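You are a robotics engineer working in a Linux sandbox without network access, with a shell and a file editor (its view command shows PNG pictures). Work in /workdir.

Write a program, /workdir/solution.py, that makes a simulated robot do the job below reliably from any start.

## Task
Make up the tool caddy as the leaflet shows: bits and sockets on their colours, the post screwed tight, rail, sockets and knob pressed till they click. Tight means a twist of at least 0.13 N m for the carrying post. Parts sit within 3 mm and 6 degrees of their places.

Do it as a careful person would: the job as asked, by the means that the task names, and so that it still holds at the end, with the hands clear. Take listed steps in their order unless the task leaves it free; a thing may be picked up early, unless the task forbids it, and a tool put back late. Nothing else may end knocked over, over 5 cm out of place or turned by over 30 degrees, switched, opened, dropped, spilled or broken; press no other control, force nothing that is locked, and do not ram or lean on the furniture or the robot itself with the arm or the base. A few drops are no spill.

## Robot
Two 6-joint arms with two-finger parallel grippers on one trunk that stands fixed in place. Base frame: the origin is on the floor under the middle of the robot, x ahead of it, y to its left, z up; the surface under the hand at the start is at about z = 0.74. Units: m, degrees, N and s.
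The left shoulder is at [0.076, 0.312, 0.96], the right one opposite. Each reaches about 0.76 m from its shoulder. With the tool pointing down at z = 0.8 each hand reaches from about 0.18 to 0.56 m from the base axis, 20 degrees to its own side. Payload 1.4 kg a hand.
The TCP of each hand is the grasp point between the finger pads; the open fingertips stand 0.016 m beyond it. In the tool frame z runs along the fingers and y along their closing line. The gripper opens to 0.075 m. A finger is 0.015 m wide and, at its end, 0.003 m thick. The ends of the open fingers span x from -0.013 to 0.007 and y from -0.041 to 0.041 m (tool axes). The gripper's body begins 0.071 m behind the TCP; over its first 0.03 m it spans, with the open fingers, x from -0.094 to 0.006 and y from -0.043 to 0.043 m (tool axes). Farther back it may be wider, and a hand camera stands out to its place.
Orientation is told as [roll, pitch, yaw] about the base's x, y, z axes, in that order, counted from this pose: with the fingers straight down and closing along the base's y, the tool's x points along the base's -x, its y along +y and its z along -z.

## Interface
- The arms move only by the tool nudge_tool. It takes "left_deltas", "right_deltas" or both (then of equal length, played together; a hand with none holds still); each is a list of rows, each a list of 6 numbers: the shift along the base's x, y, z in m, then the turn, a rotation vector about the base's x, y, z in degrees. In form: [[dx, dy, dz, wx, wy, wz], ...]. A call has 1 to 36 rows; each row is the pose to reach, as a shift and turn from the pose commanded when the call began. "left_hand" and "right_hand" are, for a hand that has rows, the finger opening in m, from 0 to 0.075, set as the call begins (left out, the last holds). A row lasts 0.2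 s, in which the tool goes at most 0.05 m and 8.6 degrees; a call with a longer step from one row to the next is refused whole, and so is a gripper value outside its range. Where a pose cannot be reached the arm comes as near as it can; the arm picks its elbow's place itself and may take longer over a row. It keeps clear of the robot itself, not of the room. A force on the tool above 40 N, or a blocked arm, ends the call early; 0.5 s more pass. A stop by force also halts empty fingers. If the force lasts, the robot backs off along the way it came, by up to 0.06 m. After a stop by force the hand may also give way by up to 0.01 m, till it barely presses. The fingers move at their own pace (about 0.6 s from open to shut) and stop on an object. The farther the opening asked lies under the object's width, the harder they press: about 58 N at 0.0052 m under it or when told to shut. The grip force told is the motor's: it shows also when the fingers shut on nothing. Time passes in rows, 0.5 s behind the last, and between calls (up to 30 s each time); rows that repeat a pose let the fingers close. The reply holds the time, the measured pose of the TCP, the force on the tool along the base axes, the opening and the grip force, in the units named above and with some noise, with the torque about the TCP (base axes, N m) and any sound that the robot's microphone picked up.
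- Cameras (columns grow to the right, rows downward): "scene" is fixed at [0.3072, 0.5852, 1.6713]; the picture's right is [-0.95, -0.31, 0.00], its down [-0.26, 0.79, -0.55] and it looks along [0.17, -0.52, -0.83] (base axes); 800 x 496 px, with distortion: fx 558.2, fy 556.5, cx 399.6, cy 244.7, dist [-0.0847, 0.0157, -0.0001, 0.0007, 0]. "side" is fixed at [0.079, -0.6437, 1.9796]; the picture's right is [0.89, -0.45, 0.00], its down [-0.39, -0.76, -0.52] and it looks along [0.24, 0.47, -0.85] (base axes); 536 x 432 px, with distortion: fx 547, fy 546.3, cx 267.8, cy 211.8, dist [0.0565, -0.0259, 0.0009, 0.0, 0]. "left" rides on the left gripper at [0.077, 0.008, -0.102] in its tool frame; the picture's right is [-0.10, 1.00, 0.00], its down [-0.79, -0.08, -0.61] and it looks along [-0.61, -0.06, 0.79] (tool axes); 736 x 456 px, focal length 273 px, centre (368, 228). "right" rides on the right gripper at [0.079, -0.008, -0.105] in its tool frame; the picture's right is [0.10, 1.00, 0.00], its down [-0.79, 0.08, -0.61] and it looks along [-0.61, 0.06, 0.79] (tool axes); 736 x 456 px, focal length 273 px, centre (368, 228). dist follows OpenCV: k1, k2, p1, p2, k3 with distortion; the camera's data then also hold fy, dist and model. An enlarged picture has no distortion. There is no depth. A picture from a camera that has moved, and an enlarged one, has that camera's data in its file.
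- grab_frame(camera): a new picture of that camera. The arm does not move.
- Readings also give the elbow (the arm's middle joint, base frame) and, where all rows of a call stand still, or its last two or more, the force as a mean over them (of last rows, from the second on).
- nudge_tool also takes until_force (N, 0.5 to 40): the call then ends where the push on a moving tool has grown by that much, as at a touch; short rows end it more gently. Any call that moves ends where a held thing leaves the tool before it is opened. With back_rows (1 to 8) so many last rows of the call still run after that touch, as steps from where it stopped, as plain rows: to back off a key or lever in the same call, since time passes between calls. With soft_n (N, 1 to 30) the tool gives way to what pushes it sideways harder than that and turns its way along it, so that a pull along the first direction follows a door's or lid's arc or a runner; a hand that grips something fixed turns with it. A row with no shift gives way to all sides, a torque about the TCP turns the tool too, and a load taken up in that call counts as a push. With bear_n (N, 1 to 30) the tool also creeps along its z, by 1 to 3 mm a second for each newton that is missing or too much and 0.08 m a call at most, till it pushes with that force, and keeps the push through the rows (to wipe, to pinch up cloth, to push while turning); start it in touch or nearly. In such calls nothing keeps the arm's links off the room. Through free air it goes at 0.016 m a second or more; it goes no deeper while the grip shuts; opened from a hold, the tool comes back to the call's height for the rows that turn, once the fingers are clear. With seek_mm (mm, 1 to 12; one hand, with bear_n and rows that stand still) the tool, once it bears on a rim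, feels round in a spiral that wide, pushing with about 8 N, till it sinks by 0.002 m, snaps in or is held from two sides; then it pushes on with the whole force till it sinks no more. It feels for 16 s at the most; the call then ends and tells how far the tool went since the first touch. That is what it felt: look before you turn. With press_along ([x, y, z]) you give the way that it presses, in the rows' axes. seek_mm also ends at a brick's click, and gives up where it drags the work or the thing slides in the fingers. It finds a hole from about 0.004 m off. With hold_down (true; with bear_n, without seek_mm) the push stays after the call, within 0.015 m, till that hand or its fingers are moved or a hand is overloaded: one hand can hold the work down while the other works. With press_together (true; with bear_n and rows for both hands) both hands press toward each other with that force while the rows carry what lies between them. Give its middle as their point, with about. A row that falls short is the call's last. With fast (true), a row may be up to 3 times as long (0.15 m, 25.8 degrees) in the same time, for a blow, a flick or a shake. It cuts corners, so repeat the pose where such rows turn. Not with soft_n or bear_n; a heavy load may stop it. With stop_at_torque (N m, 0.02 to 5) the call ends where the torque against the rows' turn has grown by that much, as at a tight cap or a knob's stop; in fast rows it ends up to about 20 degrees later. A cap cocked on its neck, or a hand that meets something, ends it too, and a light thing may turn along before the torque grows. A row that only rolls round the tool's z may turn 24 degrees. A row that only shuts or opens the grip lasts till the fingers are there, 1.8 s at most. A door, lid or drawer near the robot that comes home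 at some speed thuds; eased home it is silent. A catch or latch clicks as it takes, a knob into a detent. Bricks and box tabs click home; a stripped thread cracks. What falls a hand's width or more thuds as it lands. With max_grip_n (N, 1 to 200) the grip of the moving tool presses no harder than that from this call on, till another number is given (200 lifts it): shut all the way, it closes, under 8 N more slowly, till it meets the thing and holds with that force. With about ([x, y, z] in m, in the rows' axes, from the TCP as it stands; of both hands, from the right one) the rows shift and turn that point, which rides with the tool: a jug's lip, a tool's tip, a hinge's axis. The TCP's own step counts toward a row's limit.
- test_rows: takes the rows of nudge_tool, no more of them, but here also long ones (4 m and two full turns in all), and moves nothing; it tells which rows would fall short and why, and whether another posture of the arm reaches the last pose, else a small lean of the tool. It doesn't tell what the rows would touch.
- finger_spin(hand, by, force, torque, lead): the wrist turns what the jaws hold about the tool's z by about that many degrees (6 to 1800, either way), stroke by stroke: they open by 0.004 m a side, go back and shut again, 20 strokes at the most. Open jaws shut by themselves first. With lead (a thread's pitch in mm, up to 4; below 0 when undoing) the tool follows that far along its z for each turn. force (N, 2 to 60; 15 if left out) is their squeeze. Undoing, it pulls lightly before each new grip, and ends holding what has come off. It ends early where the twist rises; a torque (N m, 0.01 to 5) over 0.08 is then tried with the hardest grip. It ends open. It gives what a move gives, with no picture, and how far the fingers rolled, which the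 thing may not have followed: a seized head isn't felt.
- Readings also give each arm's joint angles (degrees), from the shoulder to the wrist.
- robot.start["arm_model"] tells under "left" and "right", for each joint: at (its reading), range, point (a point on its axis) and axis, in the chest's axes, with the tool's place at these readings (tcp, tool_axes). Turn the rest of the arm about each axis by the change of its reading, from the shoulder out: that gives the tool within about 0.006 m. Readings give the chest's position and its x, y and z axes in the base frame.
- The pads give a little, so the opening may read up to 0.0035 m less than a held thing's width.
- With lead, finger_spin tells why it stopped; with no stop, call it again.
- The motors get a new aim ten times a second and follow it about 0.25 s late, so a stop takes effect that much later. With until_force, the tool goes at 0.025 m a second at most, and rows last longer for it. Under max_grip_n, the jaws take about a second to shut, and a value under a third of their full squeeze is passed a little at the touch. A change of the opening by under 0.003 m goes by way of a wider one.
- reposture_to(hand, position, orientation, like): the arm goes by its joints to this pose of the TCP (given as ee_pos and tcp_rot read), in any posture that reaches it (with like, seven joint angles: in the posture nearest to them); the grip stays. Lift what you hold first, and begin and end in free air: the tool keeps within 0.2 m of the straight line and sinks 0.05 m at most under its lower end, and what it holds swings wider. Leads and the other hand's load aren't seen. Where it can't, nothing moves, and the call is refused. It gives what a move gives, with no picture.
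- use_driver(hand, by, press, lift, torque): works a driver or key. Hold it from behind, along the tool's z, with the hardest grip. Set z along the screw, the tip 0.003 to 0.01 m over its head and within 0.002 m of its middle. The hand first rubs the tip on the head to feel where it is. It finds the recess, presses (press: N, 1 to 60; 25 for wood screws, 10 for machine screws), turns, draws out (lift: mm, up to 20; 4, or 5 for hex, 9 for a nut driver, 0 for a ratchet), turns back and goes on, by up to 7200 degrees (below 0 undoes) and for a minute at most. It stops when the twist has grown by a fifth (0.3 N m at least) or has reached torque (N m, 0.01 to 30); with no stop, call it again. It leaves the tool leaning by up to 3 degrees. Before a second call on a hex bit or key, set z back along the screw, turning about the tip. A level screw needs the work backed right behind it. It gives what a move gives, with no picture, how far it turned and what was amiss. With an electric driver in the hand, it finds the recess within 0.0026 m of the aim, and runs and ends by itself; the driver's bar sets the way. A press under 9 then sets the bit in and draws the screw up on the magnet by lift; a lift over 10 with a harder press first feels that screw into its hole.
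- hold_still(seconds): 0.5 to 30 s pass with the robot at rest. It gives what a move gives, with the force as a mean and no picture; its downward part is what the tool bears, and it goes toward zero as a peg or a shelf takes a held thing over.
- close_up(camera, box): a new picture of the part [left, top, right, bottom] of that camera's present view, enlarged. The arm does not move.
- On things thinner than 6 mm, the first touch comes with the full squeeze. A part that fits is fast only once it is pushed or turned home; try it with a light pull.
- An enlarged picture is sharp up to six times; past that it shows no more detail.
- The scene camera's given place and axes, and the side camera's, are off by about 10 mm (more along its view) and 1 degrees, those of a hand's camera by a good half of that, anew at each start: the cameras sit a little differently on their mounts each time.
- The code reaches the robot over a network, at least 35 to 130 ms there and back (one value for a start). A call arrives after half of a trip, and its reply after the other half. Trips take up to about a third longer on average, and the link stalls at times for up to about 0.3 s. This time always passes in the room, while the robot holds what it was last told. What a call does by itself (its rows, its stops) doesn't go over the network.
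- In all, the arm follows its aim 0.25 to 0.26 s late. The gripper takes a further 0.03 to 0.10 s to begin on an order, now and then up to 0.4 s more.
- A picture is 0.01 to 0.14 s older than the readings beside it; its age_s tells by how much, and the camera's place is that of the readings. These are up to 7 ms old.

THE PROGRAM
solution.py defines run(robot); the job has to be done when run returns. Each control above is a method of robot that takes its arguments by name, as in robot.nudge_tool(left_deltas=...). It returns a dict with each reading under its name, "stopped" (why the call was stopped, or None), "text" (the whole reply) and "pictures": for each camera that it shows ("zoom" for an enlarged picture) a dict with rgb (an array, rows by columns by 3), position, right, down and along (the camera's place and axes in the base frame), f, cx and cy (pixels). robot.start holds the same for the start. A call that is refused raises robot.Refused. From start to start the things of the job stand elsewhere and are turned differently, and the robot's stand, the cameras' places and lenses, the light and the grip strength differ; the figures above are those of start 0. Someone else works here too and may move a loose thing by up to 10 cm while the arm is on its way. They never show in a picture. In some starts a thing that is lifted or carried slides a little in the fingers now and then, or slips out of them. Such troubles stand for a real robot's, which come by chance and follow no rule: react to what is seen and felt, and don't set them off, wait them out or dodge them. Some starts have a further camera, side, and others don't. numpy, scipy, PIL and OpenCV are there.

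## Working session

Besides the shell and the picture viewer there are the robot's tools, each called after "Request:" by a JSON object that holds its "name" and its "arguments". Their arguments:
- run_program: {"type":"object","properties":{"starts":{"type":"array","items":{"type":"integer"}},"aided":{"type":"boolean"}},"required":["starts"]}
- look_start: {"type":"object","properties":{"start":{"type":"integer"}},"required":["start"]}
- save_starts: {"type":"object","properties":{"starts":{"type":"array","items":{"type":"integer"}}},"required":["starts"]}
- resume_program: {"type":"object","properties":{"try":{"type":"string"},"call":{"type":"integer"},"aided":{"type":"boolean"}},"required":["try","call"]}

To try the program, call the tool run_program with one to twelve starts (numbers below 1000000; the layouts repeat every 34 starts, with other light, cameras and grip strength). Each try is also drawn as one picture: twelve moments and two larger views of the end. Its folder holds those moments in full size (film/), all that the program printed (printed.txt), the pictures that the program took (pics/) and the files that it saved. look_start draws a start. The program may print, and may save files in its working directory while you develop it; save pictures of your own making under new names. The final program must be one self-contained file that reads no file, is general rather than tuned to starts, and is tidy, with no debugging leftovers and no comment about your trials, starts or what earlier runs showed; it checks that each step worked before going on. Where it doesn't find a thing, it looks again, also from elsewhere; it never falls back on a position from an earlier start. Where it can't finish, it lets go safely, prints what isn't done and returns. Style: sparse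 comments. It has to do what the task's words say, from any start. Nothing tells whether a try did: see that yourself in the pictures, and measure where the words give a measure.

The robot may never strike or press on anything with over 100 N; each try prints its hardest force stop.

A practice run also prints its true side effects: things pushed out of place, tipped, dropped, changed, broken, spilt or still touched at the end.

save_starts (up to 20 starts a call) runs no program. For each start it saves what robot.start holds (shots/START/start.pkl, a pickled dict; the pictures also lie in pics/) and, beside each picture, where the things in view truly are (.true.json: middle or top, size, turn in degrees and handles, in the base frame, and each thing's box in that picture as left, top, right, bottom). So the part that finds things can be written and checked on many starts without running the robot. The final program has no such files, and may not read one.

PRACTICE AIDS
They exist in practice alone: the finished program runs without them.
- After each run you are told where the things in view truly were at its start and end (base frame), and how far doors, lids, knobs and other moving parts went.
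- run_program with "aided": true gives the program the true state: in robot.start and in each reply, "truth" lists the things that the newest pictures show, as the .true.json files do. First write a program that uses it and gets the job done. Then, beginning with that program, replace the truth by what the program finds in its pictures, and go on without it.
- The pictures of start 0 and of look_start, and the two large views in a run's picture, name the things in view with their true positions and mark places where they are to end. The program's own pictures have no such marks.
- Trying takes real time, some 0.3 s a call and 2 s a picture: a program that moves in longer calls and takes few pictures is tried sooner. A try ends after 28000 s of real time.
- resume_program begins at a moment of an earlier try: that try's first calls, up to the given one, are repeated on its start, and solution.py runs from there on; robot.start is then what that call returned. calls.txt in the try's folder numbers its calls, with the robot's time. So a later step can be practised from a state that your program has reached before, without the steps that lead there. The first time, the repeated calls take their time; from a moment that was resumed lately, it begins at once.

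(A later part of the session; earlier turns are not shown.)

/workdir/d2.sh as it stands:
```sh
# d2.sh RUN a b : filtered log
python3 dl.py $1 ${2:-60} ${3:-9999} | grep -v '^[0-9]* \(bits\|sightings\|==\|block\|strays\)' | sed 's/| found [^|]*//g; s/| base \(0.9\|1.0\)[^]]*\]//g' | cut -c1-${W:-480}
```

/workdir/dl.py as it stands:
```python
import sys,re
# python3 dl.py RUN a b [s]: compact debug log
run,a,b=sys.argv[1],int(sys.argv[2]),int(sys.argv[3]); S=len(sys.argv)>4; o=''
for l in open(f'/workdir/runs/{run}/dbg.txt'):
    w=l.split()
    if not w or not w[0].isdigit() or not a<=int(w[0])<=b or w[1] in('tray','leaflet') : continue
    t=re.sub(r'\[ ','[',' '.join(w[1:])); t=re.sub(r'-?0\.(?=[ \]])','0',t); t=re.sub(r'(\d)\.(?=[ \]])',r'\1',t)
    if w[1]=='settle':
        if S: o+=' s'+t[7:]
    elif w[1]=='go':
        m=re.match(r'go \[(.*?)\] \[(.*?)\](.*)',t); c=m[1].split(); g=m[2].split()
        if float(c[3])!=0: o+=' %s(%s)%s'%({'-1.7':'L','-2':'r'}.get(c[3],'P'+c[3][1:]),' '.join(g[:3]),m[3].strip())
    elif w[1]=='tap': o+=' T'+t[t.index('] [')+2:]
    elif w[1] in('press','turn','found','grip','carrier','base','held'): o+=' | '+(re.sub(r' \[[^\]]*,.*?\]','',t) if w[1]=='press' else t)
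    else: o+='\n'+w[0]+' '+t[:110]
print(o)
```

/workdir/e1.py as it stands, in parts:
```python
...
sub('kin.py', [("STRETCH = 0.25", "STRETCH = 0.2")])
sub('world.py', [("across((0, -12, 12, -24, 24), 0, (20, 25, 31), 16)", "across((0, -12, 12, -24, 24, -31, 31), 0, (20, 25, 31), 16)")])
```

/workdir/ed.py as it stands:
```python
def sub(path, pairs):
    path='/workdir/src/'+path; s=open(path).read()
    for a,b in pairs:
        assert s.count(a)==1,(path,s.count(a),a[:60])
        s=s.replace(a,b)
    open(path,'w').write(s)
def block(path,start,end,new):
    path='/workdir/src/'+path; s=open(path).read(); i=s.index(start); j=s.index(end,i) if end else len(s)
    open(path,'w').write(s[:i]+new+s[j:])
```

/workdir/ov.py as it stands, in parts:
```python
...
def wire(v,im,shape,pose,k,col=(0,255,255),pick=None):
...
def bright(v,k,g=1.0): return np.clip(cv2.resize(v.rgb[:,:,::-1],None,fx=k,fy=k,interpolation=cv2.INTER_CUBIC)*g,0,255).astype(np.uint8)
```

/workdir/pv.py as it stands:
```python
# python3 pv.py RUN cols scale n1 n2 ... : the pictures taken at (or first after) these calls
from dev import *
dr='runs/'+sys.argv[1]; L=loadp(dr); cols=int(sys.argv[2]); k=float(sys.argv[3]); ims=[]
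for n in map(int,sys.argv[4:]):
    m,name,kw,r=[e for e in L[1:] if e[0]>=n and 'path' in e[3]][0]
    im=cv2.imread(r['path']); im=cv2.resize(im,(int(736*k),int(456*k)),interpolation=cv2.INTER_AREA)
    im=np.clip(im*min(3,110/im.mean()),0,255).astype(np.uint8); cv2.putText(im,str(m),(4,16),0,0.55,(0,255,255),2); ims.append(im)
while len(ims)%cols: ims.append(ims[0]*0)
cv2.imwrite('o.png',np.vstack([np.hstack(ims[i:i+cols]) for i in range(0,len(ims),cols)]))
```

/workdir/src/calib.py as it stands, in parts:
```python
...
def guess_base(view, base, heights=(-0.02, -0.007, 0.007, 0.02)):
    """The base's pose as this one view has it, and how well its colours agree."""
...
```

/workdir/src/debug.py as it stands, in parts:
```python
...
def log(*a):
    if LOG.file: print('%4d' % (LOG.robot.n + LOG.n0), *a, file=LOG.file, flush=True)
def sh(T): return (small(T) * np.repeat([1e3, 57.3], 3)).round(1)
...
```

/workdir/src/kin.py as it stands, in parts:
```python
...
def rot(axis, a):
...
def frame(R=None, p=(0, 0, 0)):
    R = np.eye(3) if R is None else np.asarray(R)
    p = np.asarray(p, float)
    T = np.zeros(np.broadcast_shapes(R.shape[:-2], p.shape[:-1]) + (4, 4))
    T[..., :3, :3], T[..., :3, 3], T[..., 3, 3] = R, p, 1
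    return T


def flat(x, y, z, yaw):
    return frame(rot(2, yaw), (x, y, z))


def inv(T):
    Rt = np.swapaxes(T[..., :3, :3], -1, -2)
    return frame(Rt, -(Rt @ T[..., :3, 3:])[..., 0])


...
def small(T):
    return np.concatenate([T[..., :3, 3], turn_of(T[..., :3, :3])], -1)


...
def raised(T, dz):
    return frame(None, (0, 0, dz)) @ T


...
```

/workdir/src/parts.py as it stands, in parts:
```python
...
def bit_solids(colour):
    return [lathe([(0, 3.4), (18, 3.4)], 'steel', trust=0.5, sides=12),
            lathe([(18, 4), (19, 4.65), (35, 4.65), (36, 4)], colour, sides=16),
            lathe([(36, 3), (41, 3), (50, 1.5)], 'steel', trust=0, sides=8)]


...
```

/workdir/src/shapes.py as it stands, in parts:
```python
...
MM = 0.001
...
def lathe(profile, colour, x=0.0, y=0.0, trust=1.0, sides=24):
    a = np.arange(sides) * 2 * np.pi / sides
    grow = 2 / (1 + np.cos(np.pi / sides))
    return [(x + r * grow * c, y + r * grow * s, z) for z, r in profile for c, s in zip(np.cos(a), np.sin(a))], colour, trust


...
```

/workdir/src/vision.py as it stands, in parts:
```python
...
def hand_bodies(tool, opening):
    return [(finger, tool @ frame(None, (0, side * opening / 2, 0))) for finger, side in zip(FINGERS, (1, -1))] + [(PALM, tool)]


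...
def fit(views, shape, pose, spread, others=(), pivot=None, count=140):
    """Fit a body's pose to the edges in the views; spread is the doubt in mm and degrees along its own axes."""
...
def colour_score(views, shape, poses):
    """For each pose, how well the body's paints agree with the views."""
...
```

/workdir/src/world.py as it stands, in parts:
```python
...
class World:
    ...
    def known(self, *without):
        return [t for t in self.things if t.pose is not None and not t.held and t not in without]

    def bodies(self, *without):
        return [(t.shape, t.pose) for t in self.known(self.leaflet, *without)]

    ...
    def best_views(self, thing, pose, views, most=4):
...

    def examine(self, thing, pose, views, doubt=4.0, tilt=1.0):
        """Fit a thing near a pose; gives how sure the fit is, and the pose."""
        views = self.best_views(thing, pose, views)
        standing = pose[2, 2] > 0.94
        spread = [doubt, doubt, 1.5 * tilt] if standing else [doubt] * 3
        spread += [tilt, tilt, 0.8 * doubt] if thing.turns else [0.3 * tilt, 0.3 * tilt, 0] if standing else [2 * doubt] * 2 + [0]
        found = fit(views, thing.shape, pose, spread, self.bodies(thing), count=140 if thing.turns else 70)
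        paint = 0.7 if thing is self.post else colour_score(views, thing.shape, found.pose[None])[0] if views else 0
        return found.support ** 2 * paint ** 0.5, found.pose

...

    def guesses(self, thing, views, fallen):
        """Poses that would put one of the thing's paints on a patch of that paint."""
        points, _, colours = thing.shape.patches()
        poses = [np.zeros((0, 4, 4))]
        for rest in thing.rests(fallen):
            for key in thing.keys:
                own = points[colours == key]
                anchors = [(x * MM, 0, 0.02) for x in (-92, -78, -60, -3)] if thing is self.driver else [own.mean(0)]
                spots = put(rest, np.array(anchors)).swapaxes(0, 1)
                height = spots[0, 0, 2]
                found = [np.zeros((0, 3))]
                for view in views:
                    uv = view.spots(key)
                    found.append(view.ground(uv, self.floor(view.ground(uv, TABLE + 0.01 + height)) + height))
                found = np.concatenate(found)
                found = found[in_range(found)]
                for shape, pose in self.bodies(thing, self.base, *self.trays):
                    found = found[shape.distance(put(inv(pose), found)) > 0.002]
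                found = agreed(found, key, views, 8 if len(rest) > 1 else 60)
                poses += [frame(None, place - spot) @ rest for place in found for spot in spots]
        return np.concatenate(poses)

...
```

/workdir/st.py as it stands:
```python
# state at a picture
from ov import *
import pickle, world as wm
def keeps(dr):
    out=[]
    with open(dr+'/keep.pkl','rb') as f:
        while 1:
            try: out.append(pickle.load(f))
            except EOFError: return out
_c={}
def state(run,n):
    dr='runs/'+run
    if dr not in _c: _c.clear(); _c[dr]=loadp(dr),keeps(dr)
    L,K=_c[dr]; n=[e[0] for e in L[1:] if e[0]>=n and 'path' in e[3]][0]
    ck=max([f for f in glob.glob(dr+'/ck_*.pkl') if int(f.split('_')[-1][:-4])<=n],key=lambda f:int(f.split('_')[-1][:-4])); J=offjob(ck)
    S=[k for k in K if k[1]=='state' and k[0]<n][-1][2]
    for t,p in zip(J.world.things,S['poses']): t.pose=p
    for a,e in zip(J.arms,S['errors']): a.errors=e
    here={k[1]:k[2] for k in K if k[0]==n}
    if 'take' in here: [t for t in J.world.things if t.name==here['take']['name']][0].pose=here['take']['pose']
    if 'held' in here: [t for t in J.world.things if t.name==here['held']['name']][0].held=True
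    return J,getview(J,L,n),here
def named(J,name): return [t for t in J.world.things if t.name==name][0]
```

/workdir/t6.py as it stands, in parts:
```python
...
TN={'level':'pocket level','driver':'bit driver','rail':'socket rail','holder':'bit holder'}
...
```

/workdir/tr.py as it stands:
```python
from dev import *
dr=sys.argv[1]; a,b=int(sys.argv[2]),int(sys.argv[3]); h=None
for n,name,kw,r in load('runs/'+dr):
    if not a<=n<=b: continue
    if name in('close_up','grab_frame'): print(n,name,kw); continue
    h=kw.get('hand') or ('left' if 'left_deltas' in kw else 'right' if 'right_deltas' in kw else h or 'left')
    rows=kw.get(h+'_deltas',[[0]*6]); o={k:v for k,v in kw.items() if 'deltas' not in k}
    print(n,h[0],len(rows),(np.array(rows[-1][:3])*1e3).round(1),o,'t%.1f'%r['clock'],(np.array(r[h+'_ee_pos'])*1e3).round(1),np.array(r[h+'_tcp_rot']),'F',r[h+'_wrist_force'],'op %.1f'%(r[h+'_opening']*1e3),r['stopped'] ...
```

```bash
cd /workdir; python3 tr.py 032_start114 700 713 | cut -c1-190 | tail -9;  python3 tr.py 032_start114 754 760 | cut -c1-190; python3 tr.py 032_start120 757 761 | cut -c1-190; python3 tr.py 032_start115 521 526 | cut -c1-250; python3 pv.py 032_start114 2 0.5 700 751; cp o.png o1.png; python3 pv.py 032_start117 2 0.5 672 920; cp o.png o2.png; python3 pv.py 032_start120 1 0.5 751; cp o.png o3.png; python3 pv.py 032_start115 1 0.5 98; python3 -c "
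import cv2,numpy as np
r=cv2.imread; cv2.imwrite('o.png',np.vstack([np.hstack([r('o1.png'),r('o3.png')]),np.hstack([r('o2.png'),r('o.png')])]))"
```

```text
705 r 1 [-1.3 -0.5 -1. ] {} t1129.6 [ 521.3 -277.6  771.7] [-0.5  1.1 59.9] F [2.5, -0.5, 1.1] op 38.0 
706 r 1 [0. 0. 0.] {'right_hand': 0.0} t1130.6 [ 521.6 -278.   771.2] [-0.6  1.1 59.8] F [1.2, 1.2, 1.7] op 20.6 
707 r 8 [ 36.5   3.9 162.6] {} t1132.8 [ 534.1 -275.9  916. ] [-3.6 -1.  60. ] F [-5.6, -1.2, -1.4] op 0.0 stopped in row 8 (right hand): the held thing left the tool; the commanded pose is 
708 r 1 [0. 0. 0.] {'hand': 'right', 'position': [0.5341, -0.2759, 0.916], 'orientation': [-3.6, -1.0, 60.0], 'like': [7.6, 55.6, 0.0, 37.3, 83.7, 91.4, -52.5]} t1133.5 [ 534.3 -276.   917.5
709 r 3 [23.1  2.9 32.6] {} t1134.8 [ 556.7 -273.5  947.3] [-8.6 -5.  60.3] F [-2.4, -0.2, -0.6] op 0.0 
710 r 8 [-23.   31.9  -3.1] {'fast': True, 'right_hand': 0.0} t1136.9 [ 534.8 -241.3  944.4] [ -3.4 -15.4 -32.4] F [7.1, 1.0, 1.6] op 0.0 
711 r 7 [33.6 -2.   4.4] {'fast': True, 'right_hand': 0.0} t1138.9 [ 567.4 -243.7  946.3] [  14.9  -16.5 -100.9] F [1.4, -0.2, 0.7] op 0.0 
712 r 3 [  0.1   0.2 -25.9] {} t1140.0 [ 567.4 -243.2  920.1] [  15.   -16.5 -100.8] F [2.3, -0.3, -0.1] op 0.0 
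713 close_up {'camera': 'right', 'box': [108, 0, 628, 322]}
754 r 2 [  0.9   0.  -10.7] {} t1194.3 [ 520.9 -277.7  785.3] [ -1.5  23.1 -90.6] F [-1.3, -0.7, 0.7] op 37.9 
755 r 1 [ 1.  -0.6 -1.1] {} t1195.1 [ 522.5 -278.3  783.4] [ -1.   23.  -90.4] F [-1.2, -0.1, 1.5] op 37.9 
756 r 3 [ -0.4  -0.2 -11.5] {} t1196.2 [ 522.4 -277.8  771.4] [ -0.6  22.9 -90.3] F [3.9, -0.5, -0.4] op 37.9 
757 r 1 [0. 0. 0.] {'right_hand': 0.0} t1197.2 [ 522.1 -277.7  770.7] [ -0.6  22.9 -90.2] F [0.6, 0.3, 0.3] op 20.9 
758 r 8 [  9.5  -2.2 179. ] {} t1199.4 [ 531.6 -279.9  949.8] [  2.   22.4 -89.3] F [-5.7, 1.5, -1.2] op 0.0  heard: thud
759 r 6 [33.6 29.6  0.4] {'fast': True, 'right_hand': 0.0} t1200.3 [ 532.1 -279.7  950.6] [  2.2  22.3 -89.3] F [0.0, -0.3, 0.6] op 0.0 stopped in row 1 (right hand): the held thing left the
760 r 1 [0. 0. 0.] {'hand': 'right', 'position': [0.5321, -0.2797, 0.9506], 'orientation': [2.2, 22.3, -89.3], 'like': [-10.1, 52.0, 0.0, 42.8, 87.3, 67.7, 79.2]} t1201.0 [ 532.1 -279.8  950
757 l 2 [ 1.  -0.3 -8.1] {} t1239.5 [599.5 252.8 775. ] [ 14.5  -1.  -88.9] F [2.4, -0.2, -0.1] op 41.9 
758 l 2 [-1.  -0.4 -4.6] {} t1240.5 [598.  253.2 770.5] [ 14.2  -0.9 -88.8] F [-0.8, 0.0, 0.1] op 41.9 
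759 l 1 [0. 0. 0.] {'left_hand': 0.0} t1241.5 [599.2 253.1 772.1] [ 14.4  -0.8 -88.8] F [-2.9, -0.4, 2.5] op 23.5 
760 l 5 [-0.8  0.5 90.2] {} t1243.4 [597.  254.9 852.8] [ 13.6  -0.7 -88.7] F [5.4, -1.6, -1.0] op 0.2 
761 l 4 [-5.9  1.4 92.8] {} t1244.3 [597.  253.9 852.5] [ 13.5  -0.6 -88.8] F [0.1, -1.1, 0.3] op 0.2 stopped in row 1 (left hand): the held thing left the tool; the commanded pose is now th
521 r 4 [ -1.4   1.4 -22.9] {} t839.6 [316.1 103.6 795.7] [ -6.   40.8 174.6] F [-0.3, -0.4, 0.1] op 33.0 
522 r 1 [0. 0. 0.] {'hand': 'right', 'position': [0.3161, 0.1036, 0.7957], 'orientation': [-6.0, 40.8, 174.6], 'like': [74.1, 47.3, 0.0, 100.7, 15.7, 128.3, -108.4]} t840.4 [315.6 104.  795.8] [ -6.   40.8 174.6] F [0.1, 0.3, -1.7] op 33.0 
523 r 4 [ -1.    0.9 -22.8] {} t841.3 [316.2 103.6 795.3] [ -6.   40.8 174.6] F [0.2, -0.2, 0.3] op 33.0 
524 r 1 [0. 0. 0.] {'hand': 'right', 'position': [0.3162, 0.1036, 0.7953], 'orientation': [-6.0, 40.8, 174.6], 'like': [74.1, 47.3, 0.0, 100.7, 15.6, 128.3, -108.4]} t842.1 [316.2 103.4 795.4] [ -5.9  40.8 174.6] F [-0.9, -0.3, 0.5] op 33.0 
525 r 4 [ -1.5   1.4 -22.5] {} t843.1 [316.1 103.7 795.2] [ -6.   40.8 174.6] F [-0.4, -0.9, 1.1] op 33.0 
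526 r 1 [0. 0. 0.] {'hand': 'right', 'position': [0.3161, 0.1037, 0.7952], 'orientation': [-6.0, 40.8, 174.6], 'like': [74.1, 47.4, 0.0, 100.7, 15.7, 128.3, -108.4]} t843.8 [316.2 103.6 795.4] [ -6.   40.8 174.6] F [0.4, -0.3, 0.6] op 33.0 
```

View /workdir/o.png

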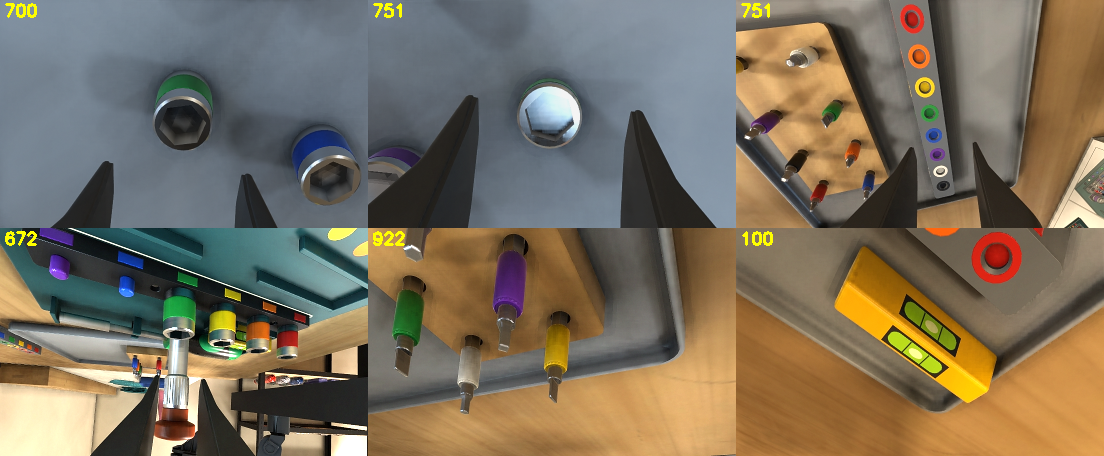

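```bash
cd /workdir; cat > t25.py <<'E'
from st import *
from t6 import TN
ims=[]
for a in sys.argv[1:]:
    run,n=a.split(':'); run='032_start'+run if len(run)==3 else run; K=keeps('runs/'+run); n=[k[0] for k in K if k[1]=='take' and k[0]<=int(n)][-1]
    J,v,h=state(run,n); W=J.world; t=named(J,h['take']['name']); was=t.pose; k=.6; im=bright(v,k,min(3,110/v.rgb.mean())); wire(v,im,t.shape,was,k,(0,0,255))
    for d,tl in ((3,.4),(8,1),(8,4)):
        sure,p=W.examine(t,was,[v],d,tl); print(run[-3:],n,d,tl,'%.2f'%sure,'paint %.2f'%colour_score([v],t.shape,p[None])[0],sh(inv(was)@p))
        if d==3: wire(v,im,t.shape,p,k,(0,255,0))
    wire(v,im,t.shape,p,k); ims.append(im)
while len(ims)%3: ims.append(ims[0]*0)
cv2.imwrite('o.png',np.vstack([np.hstack(ims[i:i+3]) for i in range(0,len(ims),3)]))
E
python3 t25.py 117:682 117:926 115:107 115:190 111:869 112:745; grep "^ *\(67[2-9]\|68[0-2]\|92[0-6]\) " runs/032_start117/dbg.txt | grep "take\|sight" | cut -c1-100; grep "^ *7[0-9][0-9] take\|^ *7[0-9][0-9] found blue" runs/032_start117/dbg.txt | head -3;  grep " take level\| sight" runs/032_start115/dbg.txt | head -6
```

```text
117 676 3 0.4 0.78 paint 0.78 [ 0.8 -0.4 -0.4  0.  -0.  -0. ]
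117 676 8 1 0.80 paint 0.75 [ 1.  -0.4 -0.8  0.   0.  -0. ]
117 676 8 4 0.81 paint 0.74 [ 1.2 -0.4 -1.3  0.   0.1 -0. ]
117 922 3 0.4 0.48 paint 0.43 [ 0.5  1.9  1.   0.  -0.  -0. ]
117 922 8 1 0.60 paint 0.45 [-2.4  3.4  3.5  0.1 -0.1 -0. ]
117 922 8 4 0.60 paint 0.45 [-2.9  3.7  4.  -0.  -0.6  0. ]
115 100 3 0.4 0.77 paint 0.86 [-0.9 -1.3  0.3 -0.4 -0.6  0.2]
115 100 8 1 0.83 paint 0.85 [-0.8 -1.7  0.3 -2.1 -1.   0.4]
115 100 8 4 0.82 paint 0.83 [-0.9 -1.8  0.6 -4.2 -0.5  0. ]
115 190 3 0.4 0.25 paint 0.55 [-1.9 -0.2  0.1  0.  -0.2 -0.4]
115 190 8 1 0.25 paint 0.45 [-1.7  0.6  0.9 -0.1 -0.8  0.2]
115 190 8 4 0.24 paint 0.44 [-1.1  0.9  0.7 -3.6 -1.2  0.9]
111 869 3 0.4 0.20 paint 0.35 [ 0.5  2.   0.   0.  -0.  -0. ]
111 869 8 1 0.19 paint 0.35 [ 0.6  2.   0.1  0.   0.  -0. ]
111 869 8 4 0.68 paint 0.67 [ 1.3  6.   4.7  0.7 -1.1 -0. ]
112 745 3 0.4 0.19 paint 0.40 [-2.8 -1.8 -0.  -0.  -0.   0. ]
112 745 8 1 0.19 paint 0.40 [-2.9 -1.8 -0.1 -0.   0.  -0. ]
112 745 8 4 0.05 paint 0.24 [-3.1 -5.5 -0.2 -0.2 -0.3 -0. ]
 672 take blue socket right -0.4 final tilt 0 [ 0.339 -0.288  0.741]
 676    sight 0.78 [ 0.8 -0.4 -0.4  0.  -0.  -0. ]
 922    sight 0.60 [-2.4  3.4  3.5  0.1 -0.1 -0. ]
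 732 found blue socket 0.33 [ 0.     0.     1.     0.313 -0.24   0.742]
 732 take blue socket right -0.4 final tilt 0 [ 0.313 -0.24   0.742]
 753 take purple socket right -2.2 final tilt 30 [ 0.625 -0.186  0.74 ]
  62 sightings [6, 10]
  62 sightings [10, 12]
  62 sightings [10, 12]
  64    sight 0.76 [-0.5 -0.   0.4  0.   0.  -0. ]
  97 take level left -11.8 staging tilt 38 [0.661 0.253 0.743]
 100    sight 0.77 [-0.9 -1.3  0.3 -0.4 -0.6  0.2]
```

View /workdir/o.png

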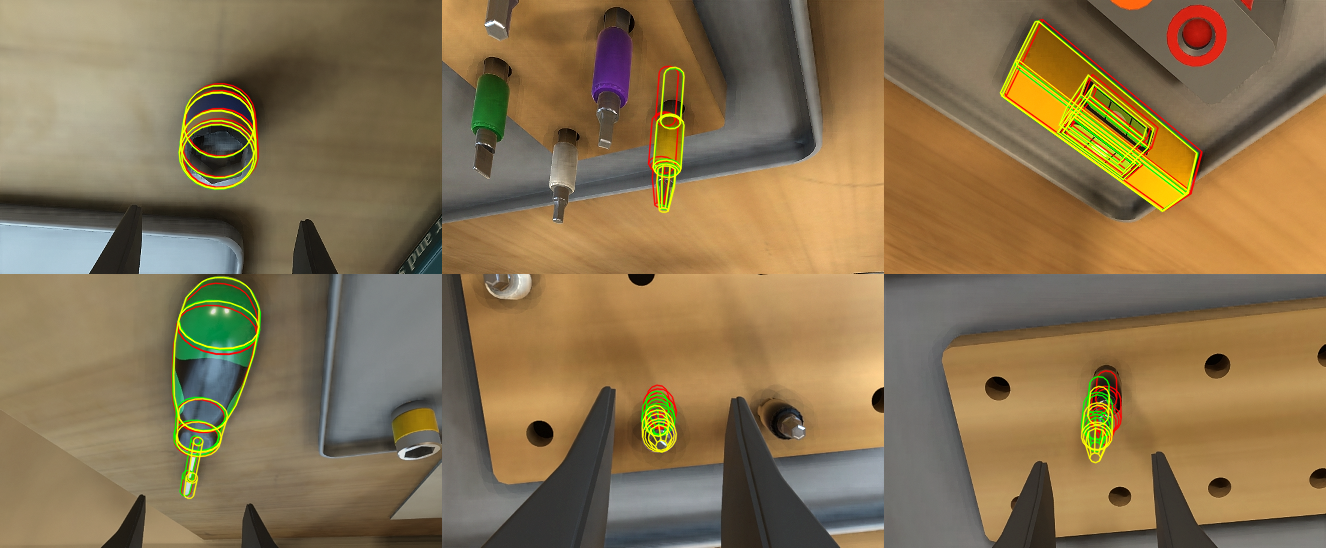

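```bash
cd /workdir; W=330 bash d2.sh 032_start115 985 1720 | grep -v "^[0-9]* \(relax\|stop\)" | head -22; grep "found \(purple\|white\) bit" runs/032_start115/dbg.txt | tr -s ' ' | cut -c1-70 | paste - - -; python3 pv.py 032_start115 3 0.6 1071 1112 1420
```

```text
 | held first 0.61 | held 0.76 67 [-10.6 0.6 -4.5 0.1 19.5 -0.1]
985 TROUBLE purple bit it has slid in the fingers | held first 0.68 | held 0.68 63 [2.8 -1.5 0.6 -0.3 -1.9 0 ]  | carrier 0.83 185 [0.6 0.5 0.4 0 0 -0.1] L(2 5 4.2) P3(3.4 8.2 -9.5) 
997 seated purple bit 0.19 [-0.1 0.7 -1.4 0 0.2 0 ]
1006 find base 0.92 [3 -0.4 0.9 -0.1 0 0 ]
1006 seated purple bit 0.26 [-2.2 -0.4 -2.4 -0.1 0 0 ]
1067 find base 0.93 [-2.3 2.4 0 0.1 -0.1 -0.1]
1067 take purple bit left -4.2 final tilt 47 [0.441 -0.02 0.756]
1071 sight 0.13 [-11.1 1.7 -1.1 0 0 0 ]
1071 TROUBLE purple bit it is not where it was
1109 find base 0.87 [2.7 0.2 1 0 -0.1 -0.1]
1109 take purple bit right -1.7 final tilt 0 [0.444 -0.017 0.757]
1112 sight 0.14 [-2.5 -3.1 0 0 0 0 ]
1112 TROUBLE purple bit it is not where it was
1150 find base 0.85 [-4.8 0.1 -1.6 0.1 0 0 ]
1150 take purple bit left -4.6 final tilt 47 [0.442 -0.018 0.754]
1153 sight 0.23 [-7.4 2 -1 0 0 0 ]
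1153 TROUBLE purple bit it is not where it was
1214 find base 0.93 [2.3 -0.4 -0.1 0 0 0.1]
1253 find base 0.94 [0.4 0.3 1.7 0.2 -0.3 -0.2]
1253 take white bit left -1.1 final tilt 8 [0.534 0.241 0.744]
1256 sight 0.51 [0.6 0.6 0.4 0 0 0 ] | grip 8.2 of 9.3 [0 0 0.5 0 0 -0.1] | held 0.86 80 [-0.7 -1.4 -0.7 0 -0.5 0 ]  | carrier 0.91 180 [0.6 0.3 0.4 0 0 -0.2] L(-1.1 5.6 13.8) r(-0.8 1 13.7) P2.2(-1 1.4 13) r(0.3 0.4 11.8) P3(-0.2 -0.1 5.7) P6(0.1 0.2 4.7) L(0.6 0 11.8) P3(0.9 -0.4 5.6) P6(0.1 -0.4 4.9) L(0.3 0.2 13) P2.2(1 -0.5
1291 TROUBLE white bit it does not go in | held first 0.77 | held 0.77 95 [0.4 -0.1 -0.7 0.2 -0.4 0 ]  | carrier 0.86 176 [0.3 0.6 0.3 0 0 -0.1] L(0.6 0.1 13.4) P2.2(2.9 0.6 6.7) P3(3 -0.6 5.5) P6(2.3 -0.5 4.5) L(0.6 -1.3 10.9) P3(1.4 -1.6 5.9) P6(1.2 -1.1 4.8) L(0.7 0 12.1) P3(1.2 -1.3 5.4) P6(1.3 -0.9 4.6) L(-0.6 0.8 13.6) P2.
1067 found purple bit 0.39 [ 0. -0.001 1. 0.441 -0.02 0.756]	1109 found purple bit 0.38 [-0.001 0.001 1. 0.444 -0.017 0.757]	1150 found purple bit 0.29 [-0.002 -0. 1. 0.442 -0.018 0.754]
1214 found purple bit 0.27 [ 0.754 0.656 -0.018 0.416 -0.062 0.763]	1253 found purple bit 0.29 [-0.001 -0. 1. 0.425 -0.051 0.76 ]	1408 found purple bit 0.40 [-0. 0.001 1. 0.38 0.017 0.756]
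1468 found purple bit 0.26 [-0.044 -0.138 -0.989 0.45 -0.023 0.814]	1506 found purple bit 0.34 [ 0. -0. 1. 0.428 -0.053 0.757]	1558 found purple bit 0.64 [0. 0. 1. 0.383 0.021 0.754]
1618 found purple bit 0.29 [-0.001 0. 1. 0.38 0.019 0.757]	1656 found purple bit 0.38 [ 0.877 -0.476 -0.067 0.427 -0.038 0.758]	1693 found purple bit 0.34 [ 0. 0. 1. 0.427 -0.049 0.758]
```

View /workdir/o.png

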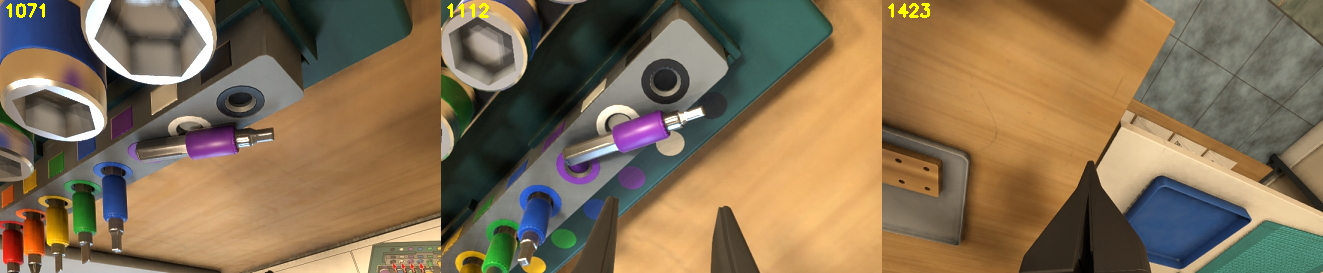

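```bash
cd /workdir; sed -n 1,94p src/vision.py; cat ck.py
```

```text
import cv2
import numpy as np
from kin import *
from shapes import *
from parts import *
from arm import *


def shade(rgb):
    """Colour as two chroma axes and a weakly weighted brightness."""
    rgb = np.asarray(rgb, np.float32) + 6
    total = np.linalg.norm(rgb, axis=-1)
    r, g, b = np.moveaxis(rgb, -1, 0) / total
    return np.stack([(2 * r - g - b) * 0.41, (g - b) * 0.71, 0.22 * np.log(total)], -1)


SHADES = shade([paint[0] for paint in PAINT.values()])
RANGES = np.array([paint[1] for paint in PAINT.values()], np.float32)
FINGERS, PALM = [Shape(finger_solids(side)) for side in (1, -1)], Shape(palm_solids())


def likeness(rgb, colour):
    """How well each pixel of an array of rows passes for a paint, from 0 to 1."""
    h, s, v = np.moveaxis(cv2.cvtColor(rgb.astype(np.float32), cv2.COLOR_RGB2HSV), -1, 0)
    h0, h1, s0, s1, v0, v1 = RANGES[colour].T
    off_hue = abs((h - (h0 + h1) / 2 + 180) % 360 - 180) - (h1 - h0) / 2
    miss = (off_hue / (1.5 + 0.1 * (h1 - h0)), np.maximum(s0 - s, s - s1) / 0.05, np.maximum(v0 - v, v - v1) / 12)
    return np.exp(-0.5 * sum(np.maximum(m, 0) ** 2 for m in miss))


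def hand_bodies(tool, opening):
    return [(finger, tool @ frame(None, (0, side * opening / 2, 0))) for finger, side in zip(FINGERS, (1, -1))] + [(PALM, tool)]


class View:
    """A hand camera's picture with the posture it was taken in."""

    def __init__(self, picture, arm):
        self.image = cv2.GaussianBlur(np.asarray(picture['rgb'], np.uint8), (0, 0), 0.7)
        self.f, self.centre = picture['f'], np.array([picture['cx'], picture['cy']])
        self.size = np.array(self.image.shape[1::-1])
        self.arm, self.opening = arm, arm.opening
        self.q = solve(arm.hand, camera_pose(picture) @ inv(arm.mount))[0]
        self.place()
        self.clear = np.ones(self.image.shape[:2], np.uint8)
        for shape, pose in self.own:
            for points in shape.solids:
                points = put(inv(self.pose) @ pose, points)
                if points[:, 2].min() > 0.005:
                    cv2.fillConvexPoly(self.clear, cv2.convexHull(self.project(put(self.pose, points)).astype(np.int32)), 0)
        self.clear = cv2.erode(self.clear, np.ones((9, 9), np.uint8))
        self.blobs = {}

    def place(self):
        self.pose, self.tool = self.arm.camera(self.q), self.arm.true(self.q)
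        self.own = hand_bodies(self.tool, self.opening)

    @property
    def eye(self):
        return self.pose[:3, 3]

    def project(self, points):
        p = put(inv(self.pose), points)
        return p[..., :2] / np.maximum(p[..., 2:], 1e-3) * self.f + self.centre

    def rays(self, uv):
        d = np.concatenate([(uv - self.centre) / self.f, np.ones(uv.shape[:-1] + (1,))], -1)
        return d / np.linalg.norm(d, axis=-1, keepdims=True) @ self.pose[:3, :3].T

    def ground(self, uv, z):
        d = self.rays(np.asarray(uv, float))
        return self.eye + d * ((z - self.eye[2]) / np.minimum(d[..., 2], -1e-3))[..., None]

    def shows(self, uv, margin=3):
        return ((uv > margin) & (uv < self.size - margin)).all(-1)

    def sample(self, uv, image=None):
        grid = np.clip(uv - 0.5, -9, 2000).astype(np.float32)
        parts = [cv2.remap(self.image if image is None else image, part[..., 0], part[..., 1], cv2.INTER_LINEAR,
                           borderMode=cv2.BORDER_REPLICATE) for part in np.array_split(grid, len(grid) // 30000 + 1)]
        return np.concatenate(parts).astype(np.float32)

    def sees(self, uv):
        return self.shows(uv) & (self.sample(uv, self.clear) > 0)

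    def spots(self, colour):
        """The middles of the patches of one paint."""
        if colour not in self.blobs:
            mask = (likeness(self.image[::2, ::2], colour) > 0.6) & (self.clear[::2, ::2] > 0)
            _, _, stats, middles = cv2.connectedComponentsWithStats(mask.astype(np.uint8))
            order = 1 + np.argsort(-stats[1:, 4])[:12]
            self.blobs[colour] = 2 * middles[order[stats[order, 4] >= 4]] + 0.5
        return self.blobs[colour]

from dev import *
import job as jobmod
from job import *
def restore(robot,path,cls=None):
    S=pickle.load(open(path,'rb')); cls=cls or Job; st=robot.start
    robot.start=pickle.load(open('/workdir/shots/0/start.pkl','rb')); J=cls(robot); robot.start=st
    LOG.n0=S['n']; J.world.table=S['table']
    for t,x in zip(J.world.things,S['things']): t.__dict__.update(x)
    for a,x in zip(J.arms,S['arms']): a.__dict__.update(x)
    J.out=None if S['out'] is None else J.arms[S['out']]
    return J
def kept(dr):
    out=[]
    with open(dr+'/keep.pkl','rb') as f:
        while True:
            try: out.append(pickle.load(f))
            except EOFError: return out
```

```bash
cd /workdir; cat > e2.py <<'E'
from ed import *
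block('world.py', "    def examine(self", "    def guesses(self", '''    def examine(self, thing, pose, views, doubt=4.0, tilt=1.0, lean=0.0):
        """Fit a thing near a pose; gives how sure the fit is, and the pose."""
        views = self.best_views(thing, pose, views)
        standing = pose[2, 2] > 0.94
        spread = [doubt, doubt, 1.5 * tilt] if standing else [doubt] * 3
        spread += [tilt, tilt, 0.8 * doubt] if thing.turns else [0.3 * tilt + lean] * 2 + [0] if standing else [2 * doubt] * 2 + [0]
        found = fit(views, thing.shape, pose, spread, self.bodies(thing), count=140 if thing.turns else 70)
        paint = 0.7 if thing is self.post else colour_score(views, thing.shape, found.pose[None])[0] if views else 0
        return found.support ** 2 * paint ** 0.5, found.pose

    def fit_base(self, view, about=None):
        """The base in one view. Its edges and dots fit in wrong places too, so a weak fit is tried against rivals."""
        base = self.base

        def attempt(pose, doubt):
            others = [(t.shape, pose @ inv(base.pose) @ t.pose if t.fitted else t.pose) for t in self.known(base, self.leaflet)]
            return fit([view], base.shape, pose, [doubt, doubt, 1.2, 0.3, 0.3, doubt / 3], others, about, 200)

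        def worth(found):
            moved = np.linalg.norm((found.pose - base.pose)[:2, 3]) > 0.012
            return found.support - 5 / (found.count + 1) + 0.5 * colour_score([view], base.shape, found.pose[None])[0] - 0.06 * moved

        found = attempt(base.pose, 3)
        if found.support < 0.85:
            log('   base first %.2f' % found.support)  #dbg
            merit, guess = guess_base(view, base, [0])
            rivals = [base.pose @ flat(x * MM, y * MM, 0, 0) for x in (-22, -11, -4, 4, 11, 22) for y in (-10, -3, 3, 10)] + [guess] * int(merit > 0.3)
            found = max([found] + [attempt(pose, 4) for pose in rivals], key=worth)
        return found

    def fit_held(self, view, part, hold):
        """A part in the fingers, where it may have slid down or swung round."""
        pad, others = frame(None, (0, 0, 0.008)), self.bodies()

        def attempt(shift, drop, swing, spread):
            pose = raised(view.tool @ pad @ frame(rot(1, np.radians(swing)), (shift * MM, 0, 0)) @ inv(hold @ pad), -drop * MM)
            return fit([view], part.shape, pose, np.multiply(spread, [1] * 5 + [bool(part.turns)]), others, (hold @ pad)[:3, 3])

        def worth(found):
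            moved = small(inv(view.tool @ pad) @ found.pose @ hold @ pad)
            strain = 7 * np.linalg.norm(moved[:3]) + (0.08 if part.turns else 0.3) * np.linalg.norm(moved[3:])
            return found.support - 10 / (found.count + 1) + 0.3 * colour_score([view], part.shape, found.pose[None])[0] - strain

        found = attempt(0, 0, 0, [1.5, 0.6, 1.2, 0.4, 1.5, 0.5])
        if found.support < 0.82:
            log('   held first %.2f' % found.support)  #dbg
            swings = (0, -10, 10, -22, 22, -36, 36, -52, 52) if part.turns else (0, -8, 8, -20, 20)
            starts = [(0, drop, swing) for drop in (0, 7, 14, 21) for swing in swings] + [(x, z, 0) for x in (-3, 0, 3) for z in (-3, 0, 3)]
            found = max([found] + [attempt(*start, [2, 0.6, 2, 0.4, 3, 0.5]) for start in starts], key=worth)
        return found

''')
sub('parts.py', [("            lathe([(36, 3), (41, 3), (50, 1.5)], 'steel', trust=0, sides=8)]", "            lathe([(36, 3), (41, 3), (50, 1.5)], 'steel', trust=0, sides=8)]")])
E
python3 e2.py; cat > t26.py <<'E'
from st import *
import multiprocessing as mp
def one(dr):
    run=dr[5:]; K=keeps(dr); out=[]; fresh=0; wm.log=lambda *a:None
    first={int(l.split()[0]) for l in open(dr+'/dbg.txt') if 'held first' in l}; ys={'left':[],'right':[]}
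    for n,tag,kw in K:
        if tag=='take': fresh=1
        if tag=='held':
            y=(inv(kw['hold'])@np.r_[kw['prior'][:3,3],1])[1]; dy=np.median(ys[kw['hand']]+[0])
            if fresh and kw['support']>.84: ys[kw['hand']].append(y)
            if n in first and (fresh or 'bit' not in kw['name']):
                J,v,h=state(run,n); t=named(J,kw['name'])
                if fresh: v.tool=v.tool@frame(None,(0,dy,0)); v.own=hand_bodies(v.tool,v.opening)
                f=J.world.fit_held(v,t,kw['prior']); new=sh(inv(kw['prior'])@inv(f.pose)@v.tool); old=sh(inv(kw['prior'])@kw['hold'])
                if abs(new).max()>3 or abs(old).max()>3: out.append('%s:%d %s old %.2f %s new %.2f %d %s'%(run[-3:],n,t.name,kw['support'],old[[0,2,4]].round().astype(int),f.support,f.count,new[[0,2,4]].round().astype(int)))
            fresh=0
    return out
with mp.Pool(2) as p:
    for o in p.map(one,sys.argv[1:],1):
        for l in o: print(l)
E
time python3 t26.py runs/032* runs/029* runs/028_start108
```

```text
110:163 driver old 0.80 [0 3 0] new 0.83 162 [ 0  4 -1]
110:191 post old 0.87 [-5 -2 -1] new 0.87 183 [-5 -1 -1]
111:146 driver old 0.80 [-2  3 -1] new 0.82 162 [-2  3 -2]
111:979 black bit old 0.79 [4 1 0] new 0.87 112 [ 4  0 -2]
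113:858 black bit old 0.70 [ 1  1 20] new 0.70 121 [ 1  1 19]
113:1170 black bit old 0.80 [-2 -3  6] new 0.77 160 [-2 -3  6]
114:350 rail old 0.90 [  4   4 -26] new 0.90 180 [  4   4 -26]
114:411 rail old 0.91 [  4   3 -23] new 0.93 166 [  4   3 -23]
114:497 rail old 0.91 [  6   4 -35] new 0.93 178 [  6   4 -35]
114:1430 white bit old 0.87 [-11  -9  47] new 0.83 55 [0 0 0]
114:1470 black bit old 0.77 [ 2 -7  2] new 0.78 75 [ 2 -1 -2]
115:943 blue bit old 0.76 [ 5 -6 -3] new 0.83 50 [1 1 0]
115:980 purple bit old 0.76 [-16 -16  44] new 0.76 49 [ 0 -2 -1]
117:307 rail old 0.86 [  3   7 -36] new 0.87 207 [  3   7 -36]
117:368 rail old 0.85 [  4   7 -40] new 0.59 222 [  6   4 -44]
117:451 rail old 0.78 [  5   7 -42] new 0.49 214 [  4   6 -39]
117:513 rail old 0.96 [  5   9 -47] new 0.97 218 [  5   9 -47]
117:803 holder old 0.43 [ 2  1 -3] new 0.44 259 [ 0  3 -4]
118:170 level old 0.92 [ 2  2 -6] new 0.92 144 [ 2  2 -6]
119:274 knob old 0.75 [ 2 -1 -2] new 0.79 124 [ 2  1 -5]
119:315 knob old 0.71 [-1  2  0] new 0.76 128 [ 2  0 -6]
119:399 orange socket old 0.91 [ 3 -5 -2] new 0.91 166 [ 3 -5 -2]
119:423 yellow socket old 0.89 [-9 -8  1] new 0.88 231 [-9 -9  1]
119:785 black bit old 0.76 [1 0 0] new 0.83 128 [ 3 -3 -2]
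120:262 level old 0.66 [3 1 0] new 0.68 125 [ 4 -2  0]
121:258 knob old 0.74 [ 2  0 -3] new 0.78 114 [ 1  1 -5]
102:94 level old 0.95 [-2  5 -3] new 0.96 150 [-2  5 -3]
real	2m4.887s
user	3m57.086s
sys	0m0.833s
```

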